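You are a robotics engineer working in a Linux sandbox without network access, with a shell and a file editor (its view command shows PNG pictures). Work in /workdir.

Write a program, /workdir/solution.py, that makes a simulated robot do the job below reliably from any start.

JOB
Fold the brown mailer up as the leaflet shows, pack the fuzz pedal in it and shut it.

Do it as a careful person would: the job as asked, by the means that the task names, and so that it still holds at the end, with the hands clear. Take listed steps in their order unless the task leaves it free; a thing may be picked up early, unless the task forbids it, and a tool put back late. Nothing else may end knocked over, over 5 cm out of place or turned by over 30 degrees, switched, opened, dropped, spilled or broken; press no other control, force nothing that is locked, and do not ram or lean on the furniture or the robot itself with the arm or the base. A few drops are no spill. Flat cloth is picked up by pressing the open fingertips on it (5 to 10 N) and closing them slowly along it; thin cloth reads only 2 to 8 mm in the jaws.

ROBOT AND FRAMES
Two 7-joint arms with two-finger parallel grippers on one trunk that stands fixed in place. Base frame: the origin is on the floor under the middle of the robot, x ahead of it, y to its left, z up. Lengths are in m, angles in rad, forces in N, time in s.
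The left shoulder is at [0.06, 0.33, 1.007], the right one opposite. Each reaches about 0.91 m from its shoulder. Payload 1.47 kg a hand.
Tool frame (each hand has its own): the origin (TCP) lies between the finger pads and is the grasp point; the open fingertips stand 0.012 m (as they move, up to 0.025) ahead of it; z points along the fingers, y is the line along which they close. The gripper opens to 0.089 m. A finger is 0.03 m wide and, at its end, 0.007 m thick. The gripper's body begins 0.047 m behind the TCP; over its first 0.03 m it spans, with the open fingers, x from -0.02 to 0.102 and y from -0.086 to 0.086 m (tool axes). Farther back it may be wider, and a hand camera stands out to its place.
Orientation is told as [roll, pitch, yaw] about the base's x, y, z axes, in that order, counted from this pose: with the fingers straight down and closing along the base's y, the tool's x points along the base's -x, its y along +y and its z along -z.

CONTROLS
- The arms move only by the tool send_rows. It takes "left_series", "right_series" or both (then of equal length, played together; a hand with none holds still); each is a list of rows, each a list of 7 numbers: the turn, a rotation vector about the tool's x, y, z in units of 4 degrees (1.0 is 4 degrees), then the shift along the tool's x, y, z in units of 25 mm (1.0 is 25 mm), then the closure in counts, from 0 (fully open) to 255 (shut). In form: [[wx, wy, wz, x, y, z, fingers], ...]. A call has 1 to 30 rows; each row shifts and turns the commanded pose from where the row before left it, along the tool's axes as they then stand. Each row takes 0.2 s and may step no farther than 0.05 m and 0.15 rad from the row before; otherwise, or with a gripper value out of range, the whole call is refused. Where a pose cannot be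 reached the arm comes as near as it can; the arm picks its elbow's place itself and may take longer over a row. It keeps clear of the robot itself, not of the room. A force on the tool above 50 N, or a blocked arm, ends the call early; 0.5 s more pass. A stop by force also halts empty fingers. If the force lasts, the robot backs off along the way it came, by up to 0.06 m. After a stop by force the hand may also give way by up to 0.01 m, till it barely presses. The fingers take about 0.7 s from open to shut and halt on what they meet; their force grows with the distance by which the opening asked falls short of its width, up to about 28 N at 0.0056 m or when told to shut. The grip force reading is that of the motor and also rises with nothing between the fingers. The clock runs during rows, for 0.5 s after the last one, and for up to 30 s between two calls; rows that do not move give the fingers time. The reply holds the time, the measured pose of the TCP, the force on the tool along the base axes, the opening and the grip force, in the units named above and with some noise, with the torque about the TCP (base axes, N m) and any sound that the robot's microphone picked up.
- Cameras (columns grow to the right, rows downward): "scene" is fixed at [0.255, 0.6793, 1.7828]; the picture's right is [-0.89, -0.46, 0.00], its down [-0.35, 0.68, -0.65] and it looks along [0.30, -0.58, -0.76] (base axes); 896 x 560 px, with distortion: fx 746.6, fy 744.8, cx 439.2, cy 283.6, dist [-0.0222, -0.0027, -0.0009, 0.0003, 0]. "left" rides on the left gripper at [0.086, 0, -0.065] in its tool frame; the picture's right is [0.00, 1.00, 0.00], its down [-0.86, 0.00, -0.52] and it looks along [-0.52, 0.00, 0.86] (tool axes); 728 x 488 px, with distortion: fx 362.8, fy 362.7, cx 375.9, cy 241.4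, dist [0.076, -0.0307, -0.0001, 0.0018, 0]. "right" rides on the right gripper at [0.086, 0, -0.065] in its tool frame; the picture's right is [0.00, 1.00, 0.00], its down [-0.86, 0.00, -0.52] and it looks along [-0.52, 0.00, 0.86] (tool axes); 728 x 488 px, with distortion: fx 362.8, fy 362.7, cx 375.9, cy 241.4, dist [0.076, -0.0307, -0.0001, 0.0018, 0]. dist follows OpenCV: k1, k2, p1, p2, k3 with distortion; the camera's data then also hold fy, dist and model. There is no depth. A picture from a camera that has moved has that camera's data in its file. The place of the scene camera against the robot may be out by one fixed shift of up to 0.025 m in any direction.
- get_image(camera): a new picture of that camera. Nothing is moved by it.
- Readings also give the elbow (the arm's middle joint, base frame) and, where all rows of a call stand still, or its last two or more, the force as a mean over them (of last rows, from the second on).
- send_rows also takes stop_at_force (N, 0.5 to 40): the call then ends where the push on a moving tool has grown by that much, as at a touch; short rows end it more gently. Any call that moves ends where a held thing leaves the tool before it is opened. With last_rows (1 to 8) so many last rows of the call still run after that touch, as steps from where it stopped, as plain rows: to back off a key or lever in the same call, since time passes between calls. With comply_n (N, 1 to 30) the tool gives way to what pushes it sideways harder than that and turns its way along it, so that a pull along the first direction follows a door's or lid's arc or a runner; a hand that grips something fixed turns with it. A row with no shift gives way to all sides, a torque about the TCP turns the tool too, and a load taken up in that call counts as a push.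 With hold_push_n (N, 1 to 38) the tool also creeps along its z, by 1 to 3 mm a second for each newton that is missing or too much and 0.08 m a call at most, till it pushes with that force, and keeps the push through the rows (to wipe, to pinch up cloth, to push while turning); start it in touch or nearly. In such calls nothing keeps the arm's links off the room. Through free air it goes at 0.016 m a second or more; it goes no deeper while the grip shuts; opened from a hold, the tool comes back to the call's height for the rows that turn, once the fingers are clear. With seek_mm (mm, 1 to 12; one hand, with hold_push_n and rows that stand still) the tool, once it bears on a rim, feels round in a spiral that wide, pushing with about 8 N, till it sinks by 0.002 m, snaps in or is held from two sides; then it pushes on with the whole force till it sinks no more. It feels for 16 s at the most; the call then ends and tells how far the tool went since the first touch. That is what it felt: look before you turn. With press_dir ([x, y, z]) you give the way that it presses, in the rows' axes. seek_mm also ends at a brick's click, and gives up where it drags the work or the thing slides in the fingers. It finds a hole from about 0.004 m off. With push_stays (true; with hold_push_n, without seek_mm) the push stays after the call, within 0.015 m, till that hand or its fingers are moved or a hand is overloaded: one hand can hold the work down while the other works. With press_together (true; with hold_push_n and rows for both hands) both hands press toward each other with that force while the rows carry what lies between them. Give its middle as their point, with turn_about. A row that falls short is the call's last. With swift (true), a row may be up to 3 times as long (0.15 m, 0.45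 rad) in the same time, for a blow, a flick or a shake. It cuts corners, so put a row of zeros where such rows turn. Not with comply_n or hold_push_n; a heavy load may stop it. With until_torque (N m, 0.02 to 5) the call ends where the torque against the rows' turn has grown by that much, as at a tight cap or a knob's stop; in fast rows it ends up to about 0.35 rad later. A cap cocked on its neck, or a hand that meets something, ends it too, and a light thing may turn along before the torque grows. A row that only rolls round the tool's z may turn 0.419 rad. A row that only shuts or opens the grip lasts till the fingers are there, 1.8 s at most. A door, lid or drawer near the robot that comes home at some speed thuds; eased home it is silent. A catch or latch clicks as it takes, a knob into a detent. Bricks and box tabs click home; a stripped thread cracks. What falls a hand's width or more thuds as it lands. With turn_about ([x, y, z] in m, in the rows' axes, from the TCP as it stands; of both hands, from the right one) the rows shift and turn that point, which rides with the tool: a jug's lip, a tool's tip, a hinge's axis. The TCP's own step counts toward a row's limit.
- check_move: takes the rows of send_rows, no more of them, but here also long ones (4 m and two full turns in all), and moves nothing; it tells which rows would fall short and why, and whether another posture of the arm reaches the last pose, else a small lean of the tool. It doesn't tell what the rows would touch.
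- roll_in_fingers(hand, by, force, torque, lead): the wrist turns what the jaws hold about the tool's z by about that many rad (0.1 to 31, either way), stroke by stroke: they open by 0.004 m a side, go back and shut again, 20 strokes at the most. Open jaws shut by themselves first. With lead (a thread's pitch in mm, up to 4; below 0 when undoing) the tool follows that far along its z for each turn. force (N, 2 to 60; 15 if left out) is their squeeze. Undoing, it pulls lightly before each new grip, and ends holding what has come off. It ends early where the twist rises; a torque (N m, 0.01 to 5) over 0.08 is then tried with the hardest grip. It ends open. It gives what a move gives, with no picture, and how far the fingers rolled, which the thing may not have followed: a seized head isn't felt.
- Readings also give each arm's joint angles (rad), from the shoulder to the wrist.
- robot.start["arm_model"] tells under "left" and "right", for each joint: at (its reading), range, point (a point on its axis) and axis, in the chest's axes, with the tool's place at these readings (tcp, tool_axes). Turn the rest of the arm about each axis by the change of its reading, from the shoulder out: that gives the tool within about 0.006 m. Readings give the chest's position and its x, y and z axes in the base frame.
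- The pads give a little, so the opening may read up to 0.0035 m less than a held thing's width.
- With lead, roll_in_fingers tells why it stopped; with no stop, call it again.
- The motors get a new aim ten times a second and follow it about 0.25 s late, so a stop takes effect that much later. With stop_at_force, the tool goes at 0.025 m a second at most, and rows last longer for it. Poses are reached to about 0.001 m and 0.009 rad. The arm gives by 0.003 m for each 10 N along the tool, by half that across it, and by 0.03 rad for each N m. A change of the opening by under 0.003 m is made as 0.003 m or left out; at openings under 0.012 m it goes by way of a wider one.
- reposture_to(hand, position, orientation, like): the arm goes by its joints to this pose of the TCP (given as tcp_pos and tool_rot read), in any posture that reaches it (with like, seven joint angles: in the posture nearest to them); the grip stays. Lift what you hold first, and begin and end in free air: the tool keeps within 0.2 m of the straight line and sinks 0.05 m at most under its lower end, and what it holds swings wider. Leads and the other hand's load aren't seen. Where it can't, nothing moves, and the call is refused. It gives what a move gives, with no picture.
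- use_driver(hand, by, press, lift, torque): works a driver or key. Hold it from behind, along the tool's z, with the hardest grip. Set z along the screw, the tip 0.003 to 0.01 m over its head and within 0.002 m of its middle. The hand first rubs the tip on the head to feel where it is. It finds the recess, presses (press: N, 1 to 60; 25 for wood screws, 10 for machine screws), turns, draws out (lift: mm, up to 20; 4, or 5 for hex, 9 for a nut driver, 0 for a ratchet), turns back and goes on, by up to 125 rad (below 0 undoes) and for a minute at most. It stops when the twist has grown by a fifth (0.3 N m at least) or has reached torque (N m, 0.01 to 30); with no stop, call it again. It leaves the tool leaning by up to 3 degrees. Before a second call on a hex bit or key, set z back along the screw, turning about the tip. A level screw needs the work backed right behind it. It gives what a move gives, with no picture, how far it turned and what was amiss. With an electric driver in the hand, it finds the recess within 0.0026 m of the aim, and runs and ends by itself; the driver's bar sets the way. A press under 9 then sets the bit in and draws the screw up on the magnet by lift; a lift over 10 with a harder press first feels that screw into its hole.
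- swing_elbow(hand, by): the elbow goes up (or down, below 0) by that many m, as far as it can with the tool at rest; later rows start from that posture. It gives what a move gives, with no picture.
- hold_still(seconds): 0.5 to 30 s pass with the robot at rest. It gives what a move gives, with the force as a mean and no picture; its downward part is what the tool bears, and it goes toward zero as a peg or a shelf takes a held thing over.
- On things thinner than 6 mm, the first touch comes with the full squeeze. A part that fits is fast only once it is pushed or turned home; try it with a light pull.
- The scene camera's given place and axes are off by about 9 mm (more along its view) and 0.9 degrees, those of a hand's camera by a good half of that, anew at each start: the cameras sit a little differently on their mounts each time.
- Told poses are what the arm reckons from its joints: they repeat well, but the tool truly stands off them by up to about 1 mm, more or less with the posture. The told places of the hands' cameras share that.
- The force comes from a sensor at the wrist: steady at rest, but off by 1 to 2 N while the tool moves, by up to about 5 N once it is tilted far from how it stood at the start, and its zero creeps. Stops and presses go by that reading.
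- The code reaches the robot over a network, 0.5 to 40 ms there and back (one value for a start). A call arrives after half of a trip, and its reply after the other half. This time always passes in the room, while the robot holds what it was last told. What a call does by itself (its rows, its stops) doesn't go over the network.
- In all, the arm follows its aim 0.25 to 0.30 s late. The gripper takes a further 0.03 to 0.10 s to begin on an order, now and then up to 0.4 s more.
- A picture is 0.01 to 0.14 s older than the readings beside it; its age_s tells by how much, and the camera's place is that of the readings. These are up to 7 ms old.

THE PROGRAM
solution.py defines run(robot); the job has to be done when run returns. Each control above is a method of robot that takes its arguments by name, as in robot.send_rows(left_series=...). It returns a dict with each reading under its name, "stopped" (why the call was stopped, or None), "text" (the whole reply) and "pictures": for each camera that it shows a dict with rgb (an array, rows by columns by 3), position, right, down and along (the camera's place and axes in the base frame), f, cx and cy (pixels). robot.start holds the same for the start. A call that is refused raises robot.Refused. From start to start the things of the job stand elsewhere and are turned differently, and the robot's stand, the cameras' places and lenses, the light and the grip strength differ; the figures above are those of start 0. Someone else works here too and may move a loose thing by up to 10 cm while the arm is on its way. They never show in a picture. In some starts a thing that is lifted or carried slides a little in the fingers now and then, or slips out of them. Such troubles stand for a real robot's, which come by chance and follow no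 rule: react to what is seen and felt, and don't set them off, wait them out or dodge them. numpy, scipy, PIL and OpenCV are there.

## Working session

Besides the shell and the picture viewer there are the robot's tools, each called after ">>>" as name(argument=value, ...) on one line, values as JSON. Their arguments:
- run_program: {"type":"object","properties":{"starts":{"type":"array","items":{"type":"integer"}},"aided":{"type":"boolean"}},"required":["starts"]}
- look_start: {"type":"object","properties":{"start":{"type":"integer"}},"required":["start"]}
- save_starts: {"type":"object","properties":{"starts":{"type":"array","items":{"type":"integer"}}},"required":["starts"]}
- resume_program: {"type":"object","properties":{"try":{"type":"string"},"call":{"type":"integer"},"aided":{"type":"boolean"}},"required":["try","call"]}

Start 0 reads:
time_s: 0.0
left_tcp_pos: [0.4506, 0.1029, 0.9974]
left_tool_rot: [0.0, 0.0, 0.0]
left_contact_force: [0.0, 0.0, 0.0]
left_torque: [0.0, 0.0, 0.0]
left_grip_width: 0.0889
left_grip_force: 0.0
left_joint angles: [0.501, -0.077, 0.026, 2.039, 0.002, 1.182, -2.616]
left_elbow: [0.0859, 0.3139, 1.3031]
right_tcp_pos: [0.4483, -0.2826, 1.0405]
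right_tool_rot: [0.0, 0.0, 0.0]
right_contact_force: [0.0, 0.0, 0.0]
right_torque: [0.0, 0.0, 0.0]
right_grip_width: 0.0889
right_grip_force: 0.0
right_joint angles: [1.131, -0.476, -0.824, 2.121, -0.351, 1.372, -2.704]
right_elbow: [0.0511, -0.4391, 1.2842]
chest position: [0.0002, 0.0, 1.007]
chest axes: [[1.0, 0.0004, 0.0], [-0.0004, 1.0, 0.0], [0.0, 0.0, 1.0]]
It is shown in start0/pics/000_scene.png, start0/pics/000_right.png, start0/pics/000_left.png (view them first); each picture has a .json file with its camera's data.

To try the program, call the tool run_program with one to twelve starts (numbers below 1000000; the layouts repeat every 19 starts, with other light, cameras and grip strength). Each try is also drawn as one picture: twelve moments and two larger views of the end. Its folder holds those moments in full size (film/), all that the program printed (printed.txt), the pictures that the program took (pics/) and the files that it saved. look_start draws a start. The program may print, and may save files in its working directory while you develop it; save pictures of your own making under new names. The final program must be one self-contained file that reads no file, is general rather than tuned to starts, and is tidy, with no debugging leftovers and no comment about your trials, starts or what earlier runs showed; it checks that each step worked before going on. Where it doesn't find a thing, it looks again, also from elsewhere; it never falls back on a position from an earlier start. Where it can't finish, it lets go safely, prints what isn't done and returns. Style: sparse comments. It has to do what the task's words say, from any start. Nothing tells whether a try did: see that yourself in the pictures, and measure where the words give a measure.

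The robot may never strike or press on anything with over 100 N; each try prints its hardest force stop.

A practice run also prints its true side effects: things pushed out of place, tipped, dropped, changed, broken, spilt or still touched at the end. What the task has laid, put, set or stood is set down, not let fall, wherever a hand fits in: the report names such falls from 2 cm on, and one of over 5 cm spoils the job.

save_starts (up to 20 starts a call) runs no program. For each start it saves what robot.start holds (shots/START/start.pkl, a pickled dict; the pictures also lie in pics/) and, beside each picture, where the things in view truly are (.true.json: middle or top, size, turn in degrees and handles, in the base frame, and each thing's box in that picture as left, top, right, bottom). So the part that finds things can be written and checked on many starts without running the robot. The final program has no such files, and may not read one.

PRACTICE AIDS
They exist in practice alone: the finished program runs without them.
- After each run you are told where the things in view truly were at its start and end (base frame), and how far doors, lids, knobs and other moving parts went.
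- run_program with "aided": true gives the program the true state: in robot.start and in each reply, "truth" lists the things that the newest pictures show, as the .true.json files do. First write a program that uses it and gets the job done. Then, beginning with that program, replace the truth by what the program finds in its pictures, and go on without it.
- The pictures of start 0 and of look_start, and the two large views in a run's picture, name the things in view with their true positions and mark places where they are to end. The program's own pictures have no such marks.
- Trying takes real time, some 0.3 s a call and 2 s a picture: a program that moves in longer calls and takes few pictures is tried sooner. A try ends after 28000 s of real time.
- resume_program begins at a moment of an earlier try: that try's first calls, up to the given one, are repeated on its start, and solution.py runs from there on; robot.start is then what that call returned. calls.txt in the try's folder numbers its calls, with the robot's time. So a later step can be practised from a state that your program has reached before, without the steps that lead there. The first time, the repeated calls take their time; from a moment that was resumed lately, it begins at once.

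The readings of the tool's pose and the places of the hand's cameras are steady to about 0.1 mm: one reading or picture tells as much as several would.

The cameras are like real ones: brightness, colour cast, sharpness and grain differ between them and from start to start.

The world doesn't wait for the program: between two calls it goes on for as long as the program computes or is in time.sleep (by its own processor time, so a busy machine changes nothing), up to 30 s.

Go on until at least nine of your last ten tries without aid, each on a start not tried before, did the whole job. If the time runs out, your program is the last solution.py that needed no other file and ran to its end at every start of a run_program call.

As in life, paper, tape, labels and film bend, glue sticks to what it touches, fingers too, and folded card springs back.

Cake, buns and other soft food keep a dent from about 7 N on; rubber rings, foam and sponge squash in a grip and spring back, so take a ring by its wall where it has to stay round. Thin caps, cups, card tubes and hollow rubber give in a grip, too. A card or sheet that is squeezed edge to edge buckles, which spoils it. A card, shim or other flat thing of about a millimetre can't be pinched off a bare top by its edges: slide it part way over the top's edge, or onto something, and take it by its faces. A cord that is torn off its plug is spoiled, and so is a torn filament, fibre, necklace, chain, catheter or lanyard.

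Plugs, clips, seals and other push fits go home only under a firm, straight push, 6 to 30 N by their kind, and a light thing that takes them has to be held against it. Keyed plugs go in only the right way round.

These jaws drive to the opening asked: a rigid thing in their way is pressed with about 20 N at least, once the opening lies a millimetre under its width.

```bash
cd /workdir; ls -laR . | head -50; cat start0/pics/*.json; nproc; free -g; python3 -c "import cv2, scipy, numpy; print(cv2.__version__, scipy.__version__, numpy.__version__)"
```

```text
.:
total 16
drwxr-xr-x  4 agent agent 4096 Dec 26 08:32 .
drwxr-xr-x 22 root  root  4096 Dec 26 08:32 ..
drwxr-xr-x  2 agent agent 4096 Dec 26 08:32 pics
drwxr-xr-x  3 agent agent 4096 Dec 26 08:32 start0

./pics:
total 8
drwxr-xr-x 2 agent agent 4096 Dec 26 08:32 .
drwxr-xr-x 4 agent agent 4096 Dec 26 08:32 ..

./start0:
total 12
drwxr-xr-x 3 agent agent 4096 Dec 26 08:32 .
drwxr-xr-x 4 agent agent 4096 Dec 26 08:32 ..
drwxr-xr-x 2 agent agent 4096 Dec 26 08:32 pics

./start0/pics:
total 1624
drwxr-xr-x 2 agent agent   4096 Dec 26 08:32 .
drwxr-xr-x 3 agent agent   4096 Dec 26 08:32 ..
-rw-r--r-- 1 agent agent    275 Jan  1  1970 000_left.json
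-rw-r--r-- 1 agent agent 513607 Jan  1  1970 000_left.png
-rw-r--r-- 1 agent agent    275 Jan  1  1970 000_right.json
-rw-r--r-- 1 agent agent 408064 Jan  1  1970 000_right.png
-rw-r--r-- 1 agent agent    278 Jan  1  1970 000_scene.json
-rw-r--r-- 1 agent agent 716350 Jan  1  1970 000_scene.png
{"position": [0.3644, 0.1023, 1.0629], "right": [-0.0003, 1.0, -0.0004], "down": [0.8559, 0.0004, 0.5171], "along": [0.5171, -0.0003, -0.8559], "f": 362.8, "cx": 375.9, "cy": 241.4, "fy": 362.7, "dist": [0.076, -0.0307, -0.0001, 0.0018, 0], "model": "radial", "age_s": 0.124}{"position": [0.3626, -0.2829, 1.1054], "right": [-0.0012, 1.0, -0.0005], "down": [0.8553, 0.0013, 0.5181], "along": [0.5181, 0.0002, -0.8553], "f": 362.8, "cx": 375.9, "cy": 241.4, "fy": 362.7, "dist": [0.076, -0.0307, -0.0001, 0.0018, 0], "model": "radial", "age_s": 0.094}{"position": [0.255, 0.6793, 1.7828], "right": [-0.8878, -0.4602, 0.0], "down": [-0.3506, 0.6763, -0.6478], "along": [0.2981, -0.5752, -0.7618], "f": 746.6, "cx": 439.2, "cy": 283.6, "fy": 744.8, "dist": [-0.0222, -0.0027, -0.0009, 0.0003, 0], "model": "radial", "age_s": 0.105}2
               total        used        free      shared  buff/cache   available
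Mem:               3           0           3           0           0           3
Swap:              0           0           0
4.12.0 1.16.1 2.3.5
```

View /workdir/start0/pics/000_scene.png

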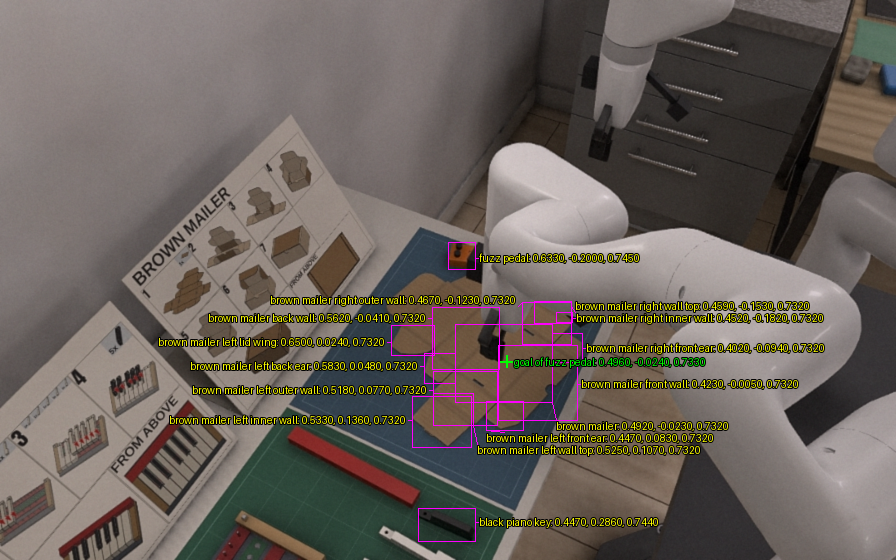

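View /workdir/start0/pics/000_right.png

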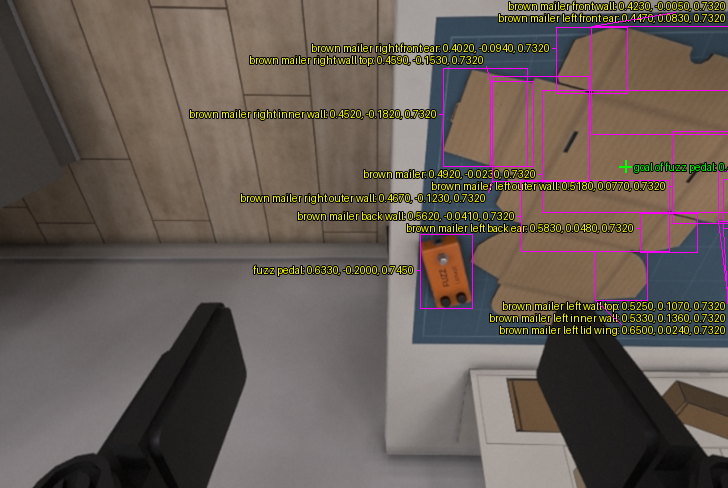

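View /workdir/start0/pics/000_left.png

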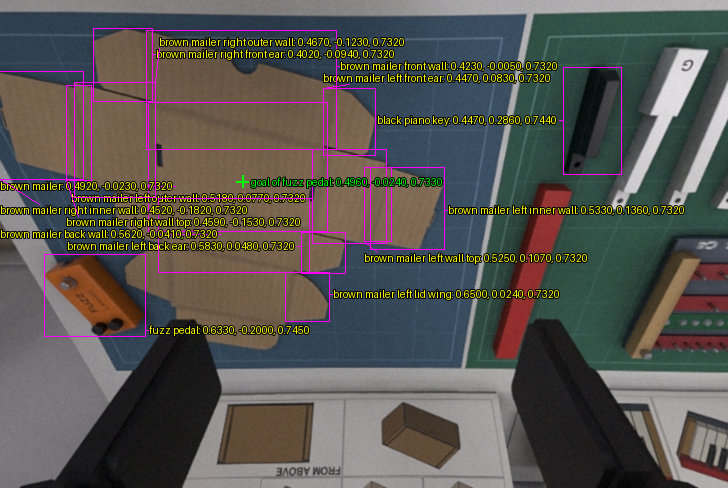

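>>> save_starts(starts=[0,1,2,3,4,5,6,7,8,9,10,11,12,13,14,15,16,17,18])

```text
shots/0: start.pkl, pics/000_scene.true.json, pics/000_right.true.json, pics/000_left.true.json
shots/1: start.pkl, pics/000_scene.true.json, pics/000_right.true.json, pics/000_left.true.json
shots/2: start.pkl, pics/000_scene.true.json, pics/000_right.true.json, pics/000_left.true.json
shots/3: start.pkl, pics/000_scene.true.json, pics/000_right.true.json, pics/000_left.true.json
shots/4: start.pkl, pics/000_scene.true.json, pics/000_right.true.json, pics/000_left.true.json
shots/5: start.pkl, pics/000_scene.true.json, pics/000_right.true.json, pics/000_left.true.json
shots/6: start.pkl, pics/000_scene.true.json, pics/000_right.true.json, pics/000_left.true.json
shots/7: start.pkl, pics/000_scene.true.json, pics/000_right.true.json, pics/000_left.true.json
shots/8: start.pkl, pics/000_scene.true.json, pics/000_right.true.json, pics/000_left.true.json
shots/9: start.pkl, pics/000_scene.true.json, pics/000_right.true.json, pics/000_left.true.json
shots/10: start.pkl, pics/000_scene.true.json, pics/000_right.true.json, pics/000_left.true.json
shots/11: start.pkl, pics/000_scene.true.json, pics/000_right.true.json, pics/000_left.true.json
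shots/12: start.pkl, pics/000_scene.true.json, pics/000_right.true.json, pics/000_left.true.json
shots/13: start.pkl, pics/000_scene.true.json, pics/000_right.true.json, pics/000_left.true.json
shots/14: start.pkl, pics/000_scene.true.json, pics/000_right.true.json, pics/000_left.true.json
shots/15: start.pkl, pics/000_scene.true.json, pics/000_right.true.json, pics/000_left.true.json
shots/16: start.pkl, pics/000_scene.true.json, pics/000_right.true.json, pics/000_left.true.json
shots/17: start.pkl, pics/000_scene.true.json, pics/000_right.true.json, pics/000_left.true.json
shots/18: start.pkl, pics/000_scene.true.json, pics/000_right.true.json, pics/000_left.true.json
```

```bash
cd /workdir; ls -la shots/0 shots/0/pics; python3 -c "
import json
for c in ['scene','left','right']:
    d=json.load(open(f'shots/0/pics/000_{c}.true.json'))
    print(c)
    if isinstance(d,list):
        for x in d: print(x)
    else: print(d)
"
python3 -c "
import pickle
d=pickle.load(open('shots/0/start.pkl','rb'))
for k,v in d.items():
    if k=='pictures':
        for c,p in v.items(): print(c,{a:(b if a!='rgb' else b.shape) for a,b in p.items()})
    else: print(k,repr(v))
"
```

```text
shots/0:
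total 3572
drwxr-xr-x  3 agent agent    4096 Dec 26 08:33 .
drwxr-xr-x 21 agent agent    4096 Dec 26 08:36 ..
drwxr-xr-x  2 agent agent    4096 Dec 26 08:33 pics
-rw-r--r--  1 agent agent 3641844 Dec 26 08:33 start.pkl

shots/0/pics:
total 1612
drwxr-xr-x 2 agent agent   4096 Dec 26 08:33 .
drwxr-xr-x 3 agent agent   4096 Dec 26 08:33 ..
-rw-r--r-- 1 agent agent    275 Jan  1  1970 000_left.json
-rw-r--r-- 1 agent agent 510743 Jan  1  1970 000_left.png
-rw-r--r-- 1 agent agent   3492 Jan  1  1970 000_left.true.json
-rw-r--r-- 1 agent agent    275 Jan  1  1970 000_right.json
-rw-r--r-- 1 agent agent 390196 Jan  1  1970 000_right.png
-rw-r--r-- 1 agent agent   3469 Jan  1  1970 000_right.true.json
-rw-r--r-- 1 agent agent    278 Jan  1  1970 000_scene.json
-rw-r--r-- 1 agent agent 708918 Jan  1  1970 000_scene.png
-rw-r--r-- 1 agent agent   3506 Jan  1  1970 000_scene.true.json
scene
{'time_s': 0.0, 'things': [{'name': 'brown mailer', 'centre': [0.492, -0.023, 0.732], 'size': [0.151, 0.088, 0.003], 'yaw': -104.0, 'tilt': 0, 'foot_top_z': [0.73, 0.733], 'box': [455, 324, 552, 402]}, {'name': 'fuzz pedal', 'centre': [0.633, -0.2, 0.745], 'size': [0.092, 0.044, 0.031], 'yaw': -163.0, 'tilt': 0, 'foot_top_z': [0.73, 0.761], 'box': [448, 242, 475, 269]}, {'name': 'brown mailer inside', 'top': [0.496, -0.024, 0.733], 'size': [0.107, 0.061], 'yaw': -104.0}, {'name': 'brown mailer left front ear', 'centre': [0.447, 0.083, 0.732], 'handles': [[0.454, 0.094, 0.732]], 'moves': 'turns', 'axis': [0.97, -0.25, 0.0], 'pivot': [0.44, 0.065, 0.732], 'now': -0.0, 'shut_open': [90.0, 0.0], 'box': [486, 401, 523, 430]}, {'name': 'brown mailer left outer wall', 'centre': [0.518, 0.077, 0.732], 'moves': 'turns', 'axis': [0.97, -0.25, 0.0], 'pivot': [0.511, 0.05, 0.732], 'now': -0.0, 'shut_open':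 [90.0, 0.0], 'box': [433, 371, 497, 425]}, {'name': 'brown mailer left wall top', 'centre': [0.525, 0.107, 0.732], 'moves': 'turns', 'axis': [0.97, -0.25, 0.0], 'pivot': [0.525, 0.104, 0.732], 'now': -0.0, 'shut_open': [90.0, 0.0], 'box': [433, 393, 473, 425]}, {'name': 'brown mailer left inner wall', 'centre': [0.533, 0.136, 0.732], 'handles': [[0.538, 0.155, 0.732]], 'moves': 'turns', 'axis': [0.97, -0.25, 0.0], 'pivot': [0.526, 0.11, 0.732], 'now': 0.0, 'shut_open': [90.0, 0.0], 'box': [412, 396, 471, 447]}, {'name': 'brown mailer front wall', 'centre': [0.423, -0.005, 0.732], 'moves': 'turns', 'axis': [0.25, 0.97, 0.0], 'pivot': [0.45, -0.012, 0.732], 'now': -0.0, 'shut_open': [90.0, 0.0], 'box': [498, 345, 577, 420]}, {'name': 'brown mailer left back ear', 'centre': [0.583, 0.048, 0.732], 'handles': [[0.582, 0.062, 0.732]], 'moves': 'turns', 'axis': [0.97, -0.25, 0.0], 'pivot': [0.58, 0.029, 0.732], 'now': 0.0, 'shut_open': [90.0, 0.0], 'box': [424, 353, 455, 383]}, {'name': 'black piano key', 'centre': [0.447, 0.286, 0.744], 'size': [0.012, 0.086, 0.028], 'yaw': -88.0, 'tilt': 0, 'foot_top_z': [0.73, 0.758], 'box': [418, 508, 475, 541]}, {'name': 'brown mailer back wall', 'centre': [0.562, -0.041, 0.732], 'moves': 'turns', 'axis': [-0.25, -0.97, 0.0], 'pivot': [0.535, -0.034, 0.732], 'now': -0.1, 'shut_open': [90.0, 0.0], 'box': [432, 307, 499, 369]}, {'name': 'brown mailer right inner wall', 'centre': [0.452, -0.182, 0.732], 'handles': [[0.447, -0.201, 0.732]], 'moves': 'turns', 'axis': [-0.97, 0.25, 0.0], 'pivot': [0.458, -0.156, 0.732], 'now': 0.0, 'shut_open': [90.0, 0.0], 'box': [556, 312, 572, 322]}, {'name': 'brown mailer right wall top', 'centre': [0.459, -0.153, 0.732], 'moves': 'turns', 'axis': [-0.97, 0.25, 0.0], 'pivot': [0.46, -0.15, 0.732], 'now': -0.0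, 'shut_open': [90.0, 0.0], 'box': [534, 301, 571, 323]}, {'name': 'brown mailer right front ear', 'centre': [0.402, -0.094, 0.732], 'handles': [[0.402, -0.108, 0.732]], 'moves': 'turns', 'axis': [-0.97, 0.25, 0.0], 'pivot': [0.404, -0.075, 0.732], 'now': -0.0, 'shut_open': [90.0, 0.0], 'box': [552, 333, 582, 362]}, {'name': 'brown mailer left lid wing', 'centre': [0.65, 0.024, 0.732], 'handles': [[0.662, 0.039, 0.732]], 'moves': 'turns', 'axis': [0.97, -0.25, 0.0], 'pivot': [0.644, 0.005, 0.732], 'now': -0.0, 'shut_open': [90.0, 0.0], 'box': [391, 325, 434, 355]}, {'name': 'brown mailer right outer wall', 'centre': [0.467, -0.123, 0.732], 'moves': 'turns', 'axis': [-0.97, 0.25, 0.0], 'pivot': [0.474, -0.097, 0.732], 'now': -0.0, 'shut_open': [90.0, 0.0], 'box': [522, 302, 571, 344]}]}
left
{'time_s': 0.0, 'things': [{'name': 'brown mailer', 'centre': [0.492, -0.023, 0.732], 'size': [0.151, 0.088, 0.003], 'yaw': -104.0, 'tilt': 0, 'foot_top_z': [0.73, 0.733], 'box': [148, 102, 327, 231]}, {'name': 'fuzz pedal', 'centre': [0.633, -0.2, 0.745], 'size': [0.092, 0.044, 0.031], 'yaw': -163.0, 'tilt': 0, 'foot_top_z': [0.73, 0.761], 'box': [44, 254, 145, 336]}, {'name': 'brown mailer inside', 'top': [0.496, -0.024, 0.733], 'size': [0.107, 0.061], 'yaw': -104.0}, {'name': 'brown mailer left front ear', 'centre': [0.447, 0.083, 0.732], 'handles': [[0.454, 0.094, 0.732]], 'moves': 'turns', 'axis': [0.97, -0.25, 0.0], 'pivot': [0.44, 0.065, 0.732], 'now': -0.0, 'shut_open': [90.0, 0.0], 'box': [323, 88, 375, 155]}, {'name': 'brown mailer left outer wall', 'centre': [0.518, 0.077, 0.732], 'moves': 'turns', 'axis': [0.97, -0.25, 0.0], 'pivot': [0.511, 0.05, 0.732], 'now': -0.0, 'shut_open': [90.0, 0.0], 'box': [312, 149, 386, 243]}, {'name': 'brown mailer left wall top', 'centre': [0.525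, 0.107, 0.732], 'moves': 'turns', 'axis': [0.97, -0.25, 0.0], 'pivot': [0.525, 0.104, 0.732], 'now': -0.0, 'shut_open': [90.0, 0.0], 'box': [364, 167, 391, 241]}, {'name': 'brown mailer left inner wall', 'centre': [0.533, 0.136, 0.732], 'handles': [[0.538, 0.155, 0.732]], 'moves': 'turns', 'axis': [0.97, -0.25, 0.0], 'pivot': [0.526, 0.11, 0.732], 'now': 0.0, 'shut_open': [90.0, 0.0], 'box': [370, 167, 444, 249]}, {'name': 'brown mailer front wall', 'centre': [0.423, -0.005, 0.732], 'moves': 'turns', 'axis': [0.25, 0.97, 0.0], 'pivot': [0.45, -0.012, 0.732], 'now': -0.0, 'shut_open': [90.0, 0.0], 'box': [146, 30, 336, 149]}, {'name': 'brown mailer left back ear', 'centre': [0.583, 0.048, 0.732], 'handles': [[0.582, 0.062, 0.732]], 'moves': 'turns', 'axis': [0.97, -0.25, 0.0], 'pivot': [0.58, 0.029, 0.732], 'now': 0.0, 'shut_open': [90.0, 0.0], 'box': [301, 232, 345, 273]}, {'name': 'black piano key', 'centre': [0.447, 0.286, 0.744], 'size': [0.012, 0.086, 0.028], 'yaw': -88.0, 'tilt': 0, 'foot_top_z': [0.73, 0.758], 'box': [563, 67, 621, 174]}, {'name': 'brown mailer back wall', 'centre': [0.562, -0.041, 0.732], 'moves': 'turns', 'axis': [-0.25, -0.97, 0.0], 'pivot': [0.535, -0.034, 0.732], 'now': -0.1, 'shut_open': [90.0, 0.0], 'box': [158, 198, 309, 272]}, {'name': 'brown mailer right inner wall', 'centre': [0.452, -0.182, 0.732], 'handles': [[0.447, -0.201, 0.732]], 'moves': 'turns', 'axis': [-0.97, 0.25, 0.0], 'pivot': [0.458, -0.156, 0.732], 'now': 0.0, 'shut_open': [90.0, 0.0], 'box': [-4, 71, 83, 179]}, {'name': 'brown mailer right wall top', 'centre': [0.459, -0.153, 0.732], 'moves': 'turns', 'axis': [-0.97, 0.25, 0.0], 'pivot': [0.46, -0.15, 0.732], 'now': -0.0, 'shut_open': [90.0, 0.0], 'box': [66, 85, 91, 180]}, {'name': 'brown mailer right front ear', 'centre':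 [0.402, -0.094, 0.732], 'handles': [[0.402, -0.108, 0.732]], 'moves': 'turns', 'axis': [-0.97, 0.25, 0.0], 'pivot': [0.404, -0.075, 0.732], 'now': -0.0, 'shut_open': [90.0, 0.0], 'box': [93, 28, 152, 101]}, {'name': 'brown mailer left lid wing', 'centre': [0.65, 0.024, 0.732], 'handles': [[0.662, 0.039, 0.732]], 'moves': 'turns', 'axis': [0.97, -0.25, 0.0], 'pivot': [0.644, 0.005, 0.732], 'now': -0.0, 'shut_open': [90.0, 0.0], 'box': [285, 272, 329, 321]}, {'name': 'brown mailer right outer wall', 'centre': [0.467, -0.123, 0.732], 'moves': 'turns', 'axis': [-0.97, 0.25, 0.0], 'pivot': [0.474, -0.097, 0.732], 'now': -0.0, 'shut_open': [90.0, 0.0], 'box': [74, 82, 155, 197]}]}
right
{'time_s': 0.0, 'things': [{'name': 'brown mailer', 'centre': [0.492, -0.023, 0.732], 'size': [0.151, 0.088, 0.003], 'yaw': -104.0, 'tilt': 0, 'foot_top_z': [0.73, 0.733], 'box': [542, 90, 732, 212]}, {'name': 'fuzz pedal', 'centre': [0.633, -0.2, 0.745], 'size': [0.092, 0.044, 0.031], 'yaw': -163.0, 'tilt': 0, 'foot_top_z': [0.73, 0.761], 'box': [420, 234, 472, 308]}, {'name': 'brown mailer inside', 'top': [0.496, -0.024, 0.733], 'size': [0.107, 0.061], 'yaw': -104.0}, {'name': 'brown mailer left front ear', 'centre': [0.447, 0.083, 0.732], 'handles': [[0.454, 0.094, 0.732]], 'moves': 'turns', 'axis': [0.97, -0.25, 0.0], 'pivot': [0.44, 0.065, 0.732], 'now': -0.0, 'shut_open': [90.0, 0.0], 'box': [732, 91, 760, 137]}, {'name': 'brown mailer left outer wall', 'centre': [0.518, 0.077, 0.732], 'moves': 'turns', 'axis': [0.97, -0.25, 0.0], 'pivot': [0.511, 0.05, 0.732], 'now': -0.0, 'shut_open': [90.0, 0.0], 'box': [672, 131, 759, 223]}, {'name': 'brown mailer left wall top', 'centre': [0.525, 0.107, 0.732], 'moves': 'turns', 'axis': [0.97, -0.25, 0.0], 'pivot': [0.525, 0.104, 0.732], 'now': -0.0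, 'shut_open': [90.0, 0.0], 'box': [718, 171, 759, 221]}, {'name': 'brown mailer left inner wall', 'centre': [0.533, 0.136, 0.732], 'handles': [[0.538, 0.155, 0.732]], 'moves': 'turns', 'axis': [0.97, -0.25, 0.0], 'pivot': [0.526, 0.11, 0.732], 'now': 0.0, 'shut_open': [90.0, 0.0], 'box': [723, 179, 759, 228]}, {'name': 'brown mailer front wall', 'centre': [0.423, -0.005, 0.732], 'moves': 'turns', 'axis': [0.25, 0.97, 0.0], 'pivot': [0.45, -0.012, 0.732], 'now': -0.0, 'shut_open': [90.0, 0.0], 'box': [591, 26, 760, 134]}, {'name': 'brown mailer left back ear', 'centre': [0.583, 0.048, 0.732], 'handles': [[0.582, 0.062, 0.732]], 'moves': 'turns', 'axis': [0.97, -0.25, 0.0], 'pivot': [0.58, 0.029, 0.732], 'now': 0.0, 'shut_open': [90.0, 0.0], 'box': [640, 213, 697, 252]}, {'name': 'black piano key', 'centre': [0.447, 0.286, 0.744], 'size': [0.012, 0.086, 0.028], 'yaw': -88.0, 'tilt': 0, 'foot_top_z': [0.73, 0.758]}, {'name': 'brown mailer back wall', 'centre': [0.562, -0.041, 0.732], 'moves': 'turns', 'axis': [-0.25, -0.97, 0.0], 'pivot': [0.535, -0.034, 0.732], 'now': -0.1, 'shut_open': [90.0, 0.0], 'box': [521, 180, 669, 251]}, {'name': 'brown mailer right inner wall', 'centre': [0.452, -0.182, 0.732], 'handles': [[0.447, -0.201, 0.732]], 'moves': 'turns', 'axis': [-0.97, 0.25, 0.0], 'pivot': [0.458, -0.156, 0.732], 'now': 0.0, 'shut_open': [90.0, 0.0], 'box': [443, 68, 527, 166]}, {'name': 'brown mailer right wall top', 'centre': [0.459, -0.153, 0.732], 'moves': 'turns', 'axis': [-0.97, 0.25, 0.0], 'pivot': [0.46, -0.15, 0.732], 'now': -0.0, 'shut_open': [90.0, 0.0], 'box': [490, 81, 533, 166]}, {'name': 'brown mailer right front ear', 'centre': [0.402, -0.094, 0.732], 'handles': [[0.402, -0.108, 0.732]], 'moves': 'turns', 'axis': [-0.97, 0.25, 0.0], 'pivot': [0.404, -0.075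, 0.732], 'now': -0.0, 'shut_open': [90.0, 0.0], 'box': [556, 27, 627, 93]}, {'name': 'brown mailer left lid wing', 'centre': [0.65, 0.024, 0.732], 'handles': [[0.662, 0.039, 0.732]], 'moves': 'turns', 'axis': [0.97, -0.25, 0.0], 'pivot': [0.644, 0.005, 0.732], 'now': -0.0, 'shut_open': [90.0, 0.0], 'box': [595, 251, 647, 300]}, {'name': 'brown mailer right outer wall', 'centre': [0.467, -0.123, 0.732], 'moves': 'turns', 'axis': [-0.97, 0.25, 0.0], 'pivot': [0.474, -0.097, 0.732], 'now': -0.0, 'shut_open': [90.0, 0.0], 'box': [492, 76, 589, 181]}]}
stopped None
text 'time_s: 0.0\nleft_tcp_pos: [0.4506, 0.1029, 0.9974]\nleft_tool_rot: [0.0, 0.0, 0.0]\nleft_contact_force: [0.0, 0.0, 0.0]\nleft_torque: [0.0, 0.0, 0.0]\nleft_grip_width: 0.0889\nleft_grip_force: 0.0\nleft_joint angles: [0.501, -0.077, 0.026, 2.039, 0.002, 1.182, -2.616]\nleft_elbow: [0.0859, 0.3139, 1.3031]\nright_tcp_pos: [0.4483, -0.2826, 1.0405]\nright_tool_rot: [0.0, 0.0, 0.0]\nright_contact_force: [0.0, 0.0, 0.0]\nright_torque: [0.0, 0.0, 0.0]\nright_grip_width: 0.0889\nright_grip_force: 0.0\nright_joint angles: [1.131, -0.476, -0.824, 2.121, -0.351, 1.372, -2.704]\nright_elbow: [0.0511, -0.4391, 1.2842]\nchest position: [0.0002, 0.0, 1.007]\nchest axes: [[1.0, 0.0004, 0.0], [-0.0004, 1.0, 0.0], [0.0, 0.0, 1.0]]'
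time_s 0.0
left_tcp_pos [0.4506, 0.1029, 0.9974]
left_tool_rot [0.0, 0.0, 0.0]
left_contact_force [0.0, 0.0, 0.0]
left_torque [0.0, 0.0, 0.0]
left_grip_width 0.0889
left_grip_force 0.0
left_joint angles [0.501, -0.077, 0.026, 2.039, 0.002, 1.182, -2.616]
left_elbow [0.0859, 0.3139, 1.3031]
right_tcp_pos [0.4483, -0.2826, 1.0405]
right_tool_rot [0.0, 0.0, 0.0]
right_contact_force [0.0, 0.0, 0.0]
right_torque [0.0, 0.0, 0.0]
right_grip_width 0.0889
right_grip_force 0.0
right_joint angles [1.131, -0.476, -0.824, 2.121, -0.351, 1.372, -2.704]
right_elbow [0.0511, -0.4391, 1.2842]
chest position [0.0002, 0.0, 1.007]
chest axes [[1.0, 0.0004, 0.0], [-0.0004, 1.0, 0.0], [0.0, 0.0, 1.0]]
scene {'position': array([0.255 , 0.6793, 1.7828]), 'right': array([-0.8878, -0.4602,  0.    ]), 'down': array([-0.3506,  0.6763, -0.6478]), 'along': array([ 0.2981, -0.5752, -0.7618]), 'f': 746.6, 'cx': 439.2, 'cy': 283.6, 'fy': 744.8, 'dist': array([-0.0222, -0.0027, -0.0009,  0.0003,  0.    ]), 'model': 'radial', 'age_s': 0.105, 'rgb': (560, 896, 3)}
right {'position': array([ 0.3626, -0.2829,  1.1054]), 'right': array([-1.2e-03,  1.0e+00, -5.0e-04]), 'down': array([0.8553, 0.0013, 0.5181]), 'along': array([ 5.181e-01,  2.000e-04, -8.553e-01]), 'f': 362.8, 'cx': 375.9, 'cy': 241.4, 'fy': 362.7, 'dist': array([ 0.076 , -0.0307, -0.0001,  0.0018,  0.    ]), 'model': 'radial', 'age_s': 0.094, 'rgb': (488, 728, 3)}
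left {'position': array([0.3644, 0.1023, 1.0629]), 'right': array([-3.e-04,  1.e+00, -4.e-04]), 'down': array([8.559e-01, 4.000e-04, 5.171e-01]), 'along': array([ 5.171e-01, -3.000e-04, -8.559e-01]), 'f': 362.8, 'cx': 375.9, 'cy': 241.4, 'fy': 362.7, 'dist': array([ 0.076 , -0.0307, -0.0001,  0.0018,  0.    ]), 'model': 'radial', 'age_s': 0.124, 'rgb': (488, 728, 3)}
arm_model {'left': {'at': [0.50021, -0.0761, 0.02583, 2.03785, 0.00227, 1.18072, -2.61677], 'range': [[-3.05433, 3.05433], [-2.02458, 2.05949], [-3.05433, 3.05433], [-0.05236, 3.15905], [-3.05433, 3.05433], [-1.65806, 3.10669], [-3.05433, 3.05433]], 'point': [[0.06, 0.33, 0.0], [0.06, 0.33, 0.0], [0.0405, 0.3407, 0.2922], [0.0857, 0.3144, 0.2961], [0.3852, 0.1407, 0.2373], [0.3852, 0.1407, 0.2373], [0.4509, 0.1026, 0.1402]], 'axis': [[0.0, 0.0, -1.0], [0.4795, 0.8775, 0.0], [0.0667, -0.0364, -0.9971], [0.502, 0.8649, 0.002], [-0.8, 0.4635, 0.3811], [0.5013, 0.8653, -0.0001], [0.0008, -0.0004, 1.0]], 'slides': [False, False, False, False, False, False, False], 'tcp': [0.4508, 0.1027, -0.0096], 'tool_axes': [[-1.0, 0.0003, 0.0008], [0.0003, 1.0, 0.0004], [-0.0008, 0.0004, -1.0]]}, 'right': {'at': [1.13028, -0.47665, -0.82362, 2.12023, -0.35046, 1.37113, -2.70404], 'range': [[-3.05433, 3.05433], [-2.02458, 2.05949], [-3.05433, 3.05433], [-0.05236, 3.15905], [-3.05433, 3.05433], [-1.65806, 3.10669], [-3.05433, 3.05433]], 'point': [[0.06, -0.33, 0.0], [0.06, -0.33, 0.0], [0.0027, -0.4516, 0.2603], [0.051, -0.4394, 0.2767], [0.3794, -0.3149, 0.2802], [0.3794, -0.3149, 0.2802], [0.4483, -0.2827, 0.1833]], 'axis': [[0.0, 0.0, 1.0], [-0.9046, 0.4264, 0.0], [-0.1956, -0.4151, 0.8885], [-0.3368, 0.8793, 0.3366], [0.8877, 0.4158, -0.198], [-0.4242, 0.9056, 0.0001], [0.0004, 0.0003, -1.0]], 'slides': [False, False, False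, False, False, False, False], 'tcp': [0.4483, -0.2826, 0.0335], 'tool_axes': [[-1.0, -0.0004, -0.0004], [-0.0004, 1.0, 0.0003], [0.0004, 0.0003, -1.0]]}}
```

View /workdir/shots/0/pics/000_scene.png

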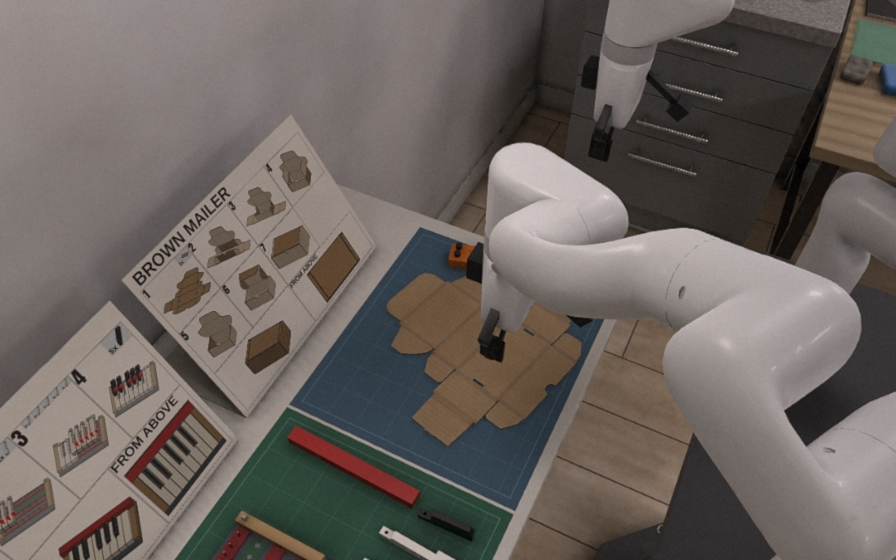

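```bash
cd /workdir; mkdir -p dbg; python3 -c "
import cv2, numpy as np, json
ims=[cv2.resize(cv2.imread(f'shots/{i}/pics/000_scene.png'),(448,280),interpolation=cv2.INTER_AREA) for i in range(19)]+[np.zeros((280,448,3),np.uint8)]
for i,im in enumerate(ims): cv2.putText(im,str(i),(5,20),0,0.7,(0,255,255),2)
cv2.imwrite('dbg/all_scene.png',np.vstack([np.hstack(ims[r*4:r*4+4]) for r in range(5)]))
for i in range(19):
    th={}
    for c in ['scene','left','right']:
        for t in json.load(open(f'shots/{i}/pics/000_{c}.true.json'))['things']: th[t['name']]=t
    m=th.get('brown mailer'); p=th.get('fuzz pedal'); ins=th.get('brown mailer inside')
    print(i,m['centre'],m['size'],m['yaw'],'|',p and (p['centre'],p['size'],p['yaw']),'|',ins['size'],[k for k in th if not k.startswith('brown') and k!='fuzz pedal'])
"
```

```text
0 [0.492, -0.023, 0.732] [0.151, 0.088, 0.003] -104.0 | ([0.633, -0.2, 0.745], [0.092, 0.044, 0.031], -163.0) | [0.107, 0.061] ['black piano key']
1 [0.459, 0.183, 0.732] [0.151, 0.088, 0.003] -73.0 | ([0.682, 0.021, 0.745], [0.092, 0.044, 0.031], 100.0) | [0.107, 0.061] ['black piano key', 'g piano key', 'key rail', 'e piano key']
2 [0.529, 0.031, 0.732] [0.151, 0.088, 0.003] 141.0 | ([0.624, -0.17, 0.745], [0.092, 0.044, 0.031], 11.0) | [0.107, 0.061] ['black piano key', 'key rail', 'g piano key']
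3 [0.465, 0.074, 0.731] [0.151, 0.088, 0.003] -96.0 | ([0.713, -0.08, 0.745], [0.092, 0.044, 0.031], -161.0) | [0.107, 0.061] ['black piano key', 'g piano key', 'key rail', 'e piano key']
4 [0.563, 0.05, 0.732] [0.151, 0.088, 0.003] -114.0 | ([0.676, -0.148, 0.745], [0.092, 0.044, 0.031], 35.0) | [0.107, 0.061] ['black piano key', 'g piano key', 'e piano key']
5 [0.481, -0.064, 0.732] [0.151, 0.088, 0.003] -78.0 | ([0.608, -0.153, 0.748], [0.092, 0.044, 0.031], 12.0) | [0.107, 0.061] ['key rail']
6 [0.534, 0.036, 0.732] [0.151, 0.088, 0.003] -63.0 | ([0.727, -0.124, 0.745], [0.092, 0.044, 0.031], 114.0) | [0.107, 0.061] ['black piano key', 'g piano key', 'key rail', 'e piano key']
7 [0.583, 0.098, 0.732] [0.151, 0.088, 0.003] -55.0 | ([0.644, -0.131, 0.745], [0.092, 0.044, 0.031], 76.0) | [0.107, 0.061] ['black piano key', 'g piano key', 'e piano key', 'key rail', 'b piano key']
8 [0.532, 0.079, 0.732] [0.151, 0.088, 0.003] -10.0 | ([0.771, 0.002, 0.745], [0.092, 0.044, 0.031], -41.0) | [0.107, 0.061] ['black piano key', 'key rail', 'g piano key']
9 [0.574, 0.036, 0.732] [0.151, 0.088, 0.003] -61.0 | ([0.769, -0.068, 0.745], [0.092, 0.044, 0.031], -4.0) | [0.107, 0.061] ['black piano key']
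10 [0.493, -0.113, 0.732] [0.151, 0.088, 0.003] -102.0 | ([0.707, -0.193, 0.748], [0.092, 0.044, 0.031], -35.0) | [0.107, 0.061] ['black piano key']
11 [0.478, 0.186, 0.732] [0.151, 0.088, 0.003] 147.0 | ([0.588, -0.091, 0.745], [0.092, 0.044, 0.031], -22.0) | [0.107, 0.061] ['black piano key']
12 [0.567, 0.166, 0.732] [0.151, 0.088, 0.003] 149.0 | ([0.773, -0.009, 0.745], [0.092, 0.044, 0.031], -16.0) | [0.107, 0.061] ['black piano key']
13 [0.488, -0.015, 0.732] [0.151, 0.088, 0.003] -78.0 | ([0.597, -0.142, 0.747], [0.092, 0.044, 0.031], 108.0) | [0.107, 0.061] ['key rail', 'black piano key']
14 [0.483, 0.05, 0.732] [0.151, 0.088, 0.003] -23.0 | ([0.582, -0.154, 0.745], [0.092, 0.044, 0.031], -1.0) | [0.107, 0.061] ['key rail', 'black piano key']
15 [0.522, -0.043, 0.732] [0.151, 0.088, 0.003] 32.0 | ([0.79, -0.04, 0.745], [0.092, 0.044, 0.031], 100.0) | [0.107, 0.061] ['black piano key', 'key rail']
16 [0.513, 0.227, 0.732] [0.151, 0.088, 0.003] -97.0 | ([0.596, 0.067, 0.745], [0.092, 0.044, 0.031], 15.0) | [0.107, 0.061] ['black piano key']
17 [0.537, -0.11, 0.732] [0.151, 0.088, 0.003] -98.0 | ([0.686, -0.204, 0.748], [0.092, 0.044, 0.031], -141.0) | [0.107, 0.061] ['black piano key', 'g piano key', 'key rail']
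18 [0.528, 0.082, 0.731] [0.151, 0.088, 0.003] -70.0 | ([0.656, -0.048, 0.745], [0.092, 0.044, 0.031], 100.0) | [0.107, 0.061] ['black piano key']
```

View /workdir/dbg/all_scene.png

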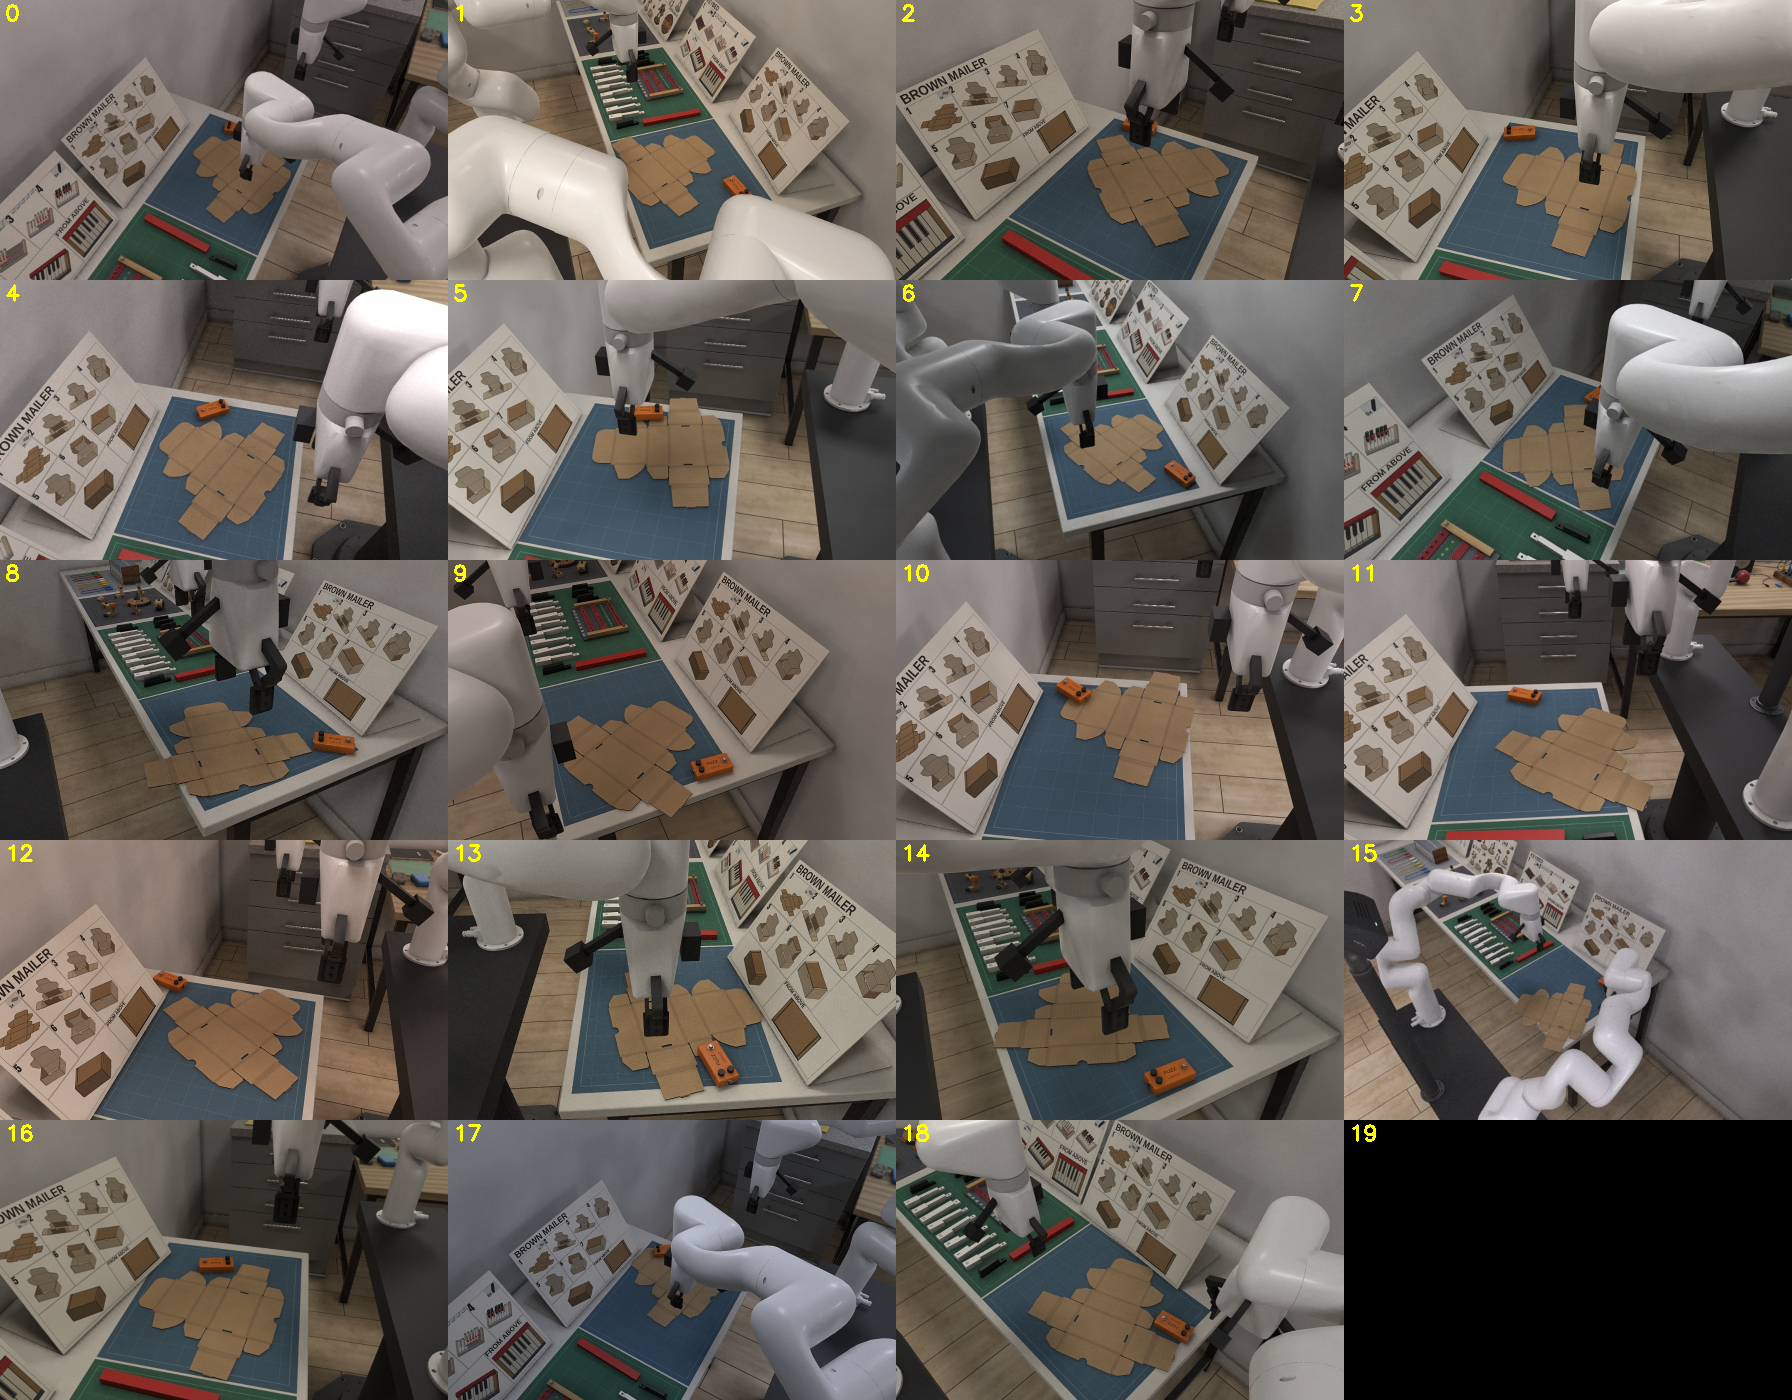

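```bash
cd /workdir; cat > solution.py <<'EOF'
import numpy as np, cv2, time
from scipy.spatial.transform import Rotation as Rot
R0=np.diag([-1.,1.,-1.])
def rot_of(rpy): return Rot.from_euler('xyz',rpy).as_matrix()@R0
def run(robot):
    st=robot.start
    print(st['truth'])
    def go(h,p,R,g=0):
        nonlocal st
        p0=np.array(st[h+'_tcp_pos']);Ra=rot_of(st[h+'_tool_rot'])
        rv=Rot.from_matrix(Ra.T@R).as_rotvec()
        n=int(max(np.linalg.norm(p-p0)/0.04,np.linalg.norm(rv)/0.12))+1
        rows=[];Rc=Ra
        for i in range(n):
            rows.append([*(rv/n/np.radians(4)),*(Rc.T@(p-p0)/n/0.025),g])
            Rc=Rc@Rot.from_rotvec(rv/n).as_matrix()
        t=time.time()
        st=robot.send_rows(**{h+'_series':[[float(x) for x in r] for r in rows]})
        print(h,p,st['text'],list(st.keys()),list(st.get('pictures',{}).keys()),time.time()-t)
    go('left',np.array([0.45,0.35,1.05]),rot_of([0,0,0]))
    go('right',np.array([0.68,-0.02,0.98]),rot_of([0,-0.3,0]),255)
    r=robot.get_image(camera='right'); print(r.keys(), r['text'])
    go('right',np.array([0.74,0.04,0.94]),rot_of([0,-0.55,0]),0)
    robot.get_image(camera='right')
    go('right',np.array([0.74,-0.10,0.94]),rot_of([0,-0.55,0]),0)
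    robot.get_image(camera='right')
    go('right',np.array([0.50,-0.03,0.95]),rot_of([0,0.5,0]),0)
    robot.get_image(camera='right')
    robot.get_image(camera='scene')
EOF
```

```text
(no output)
```

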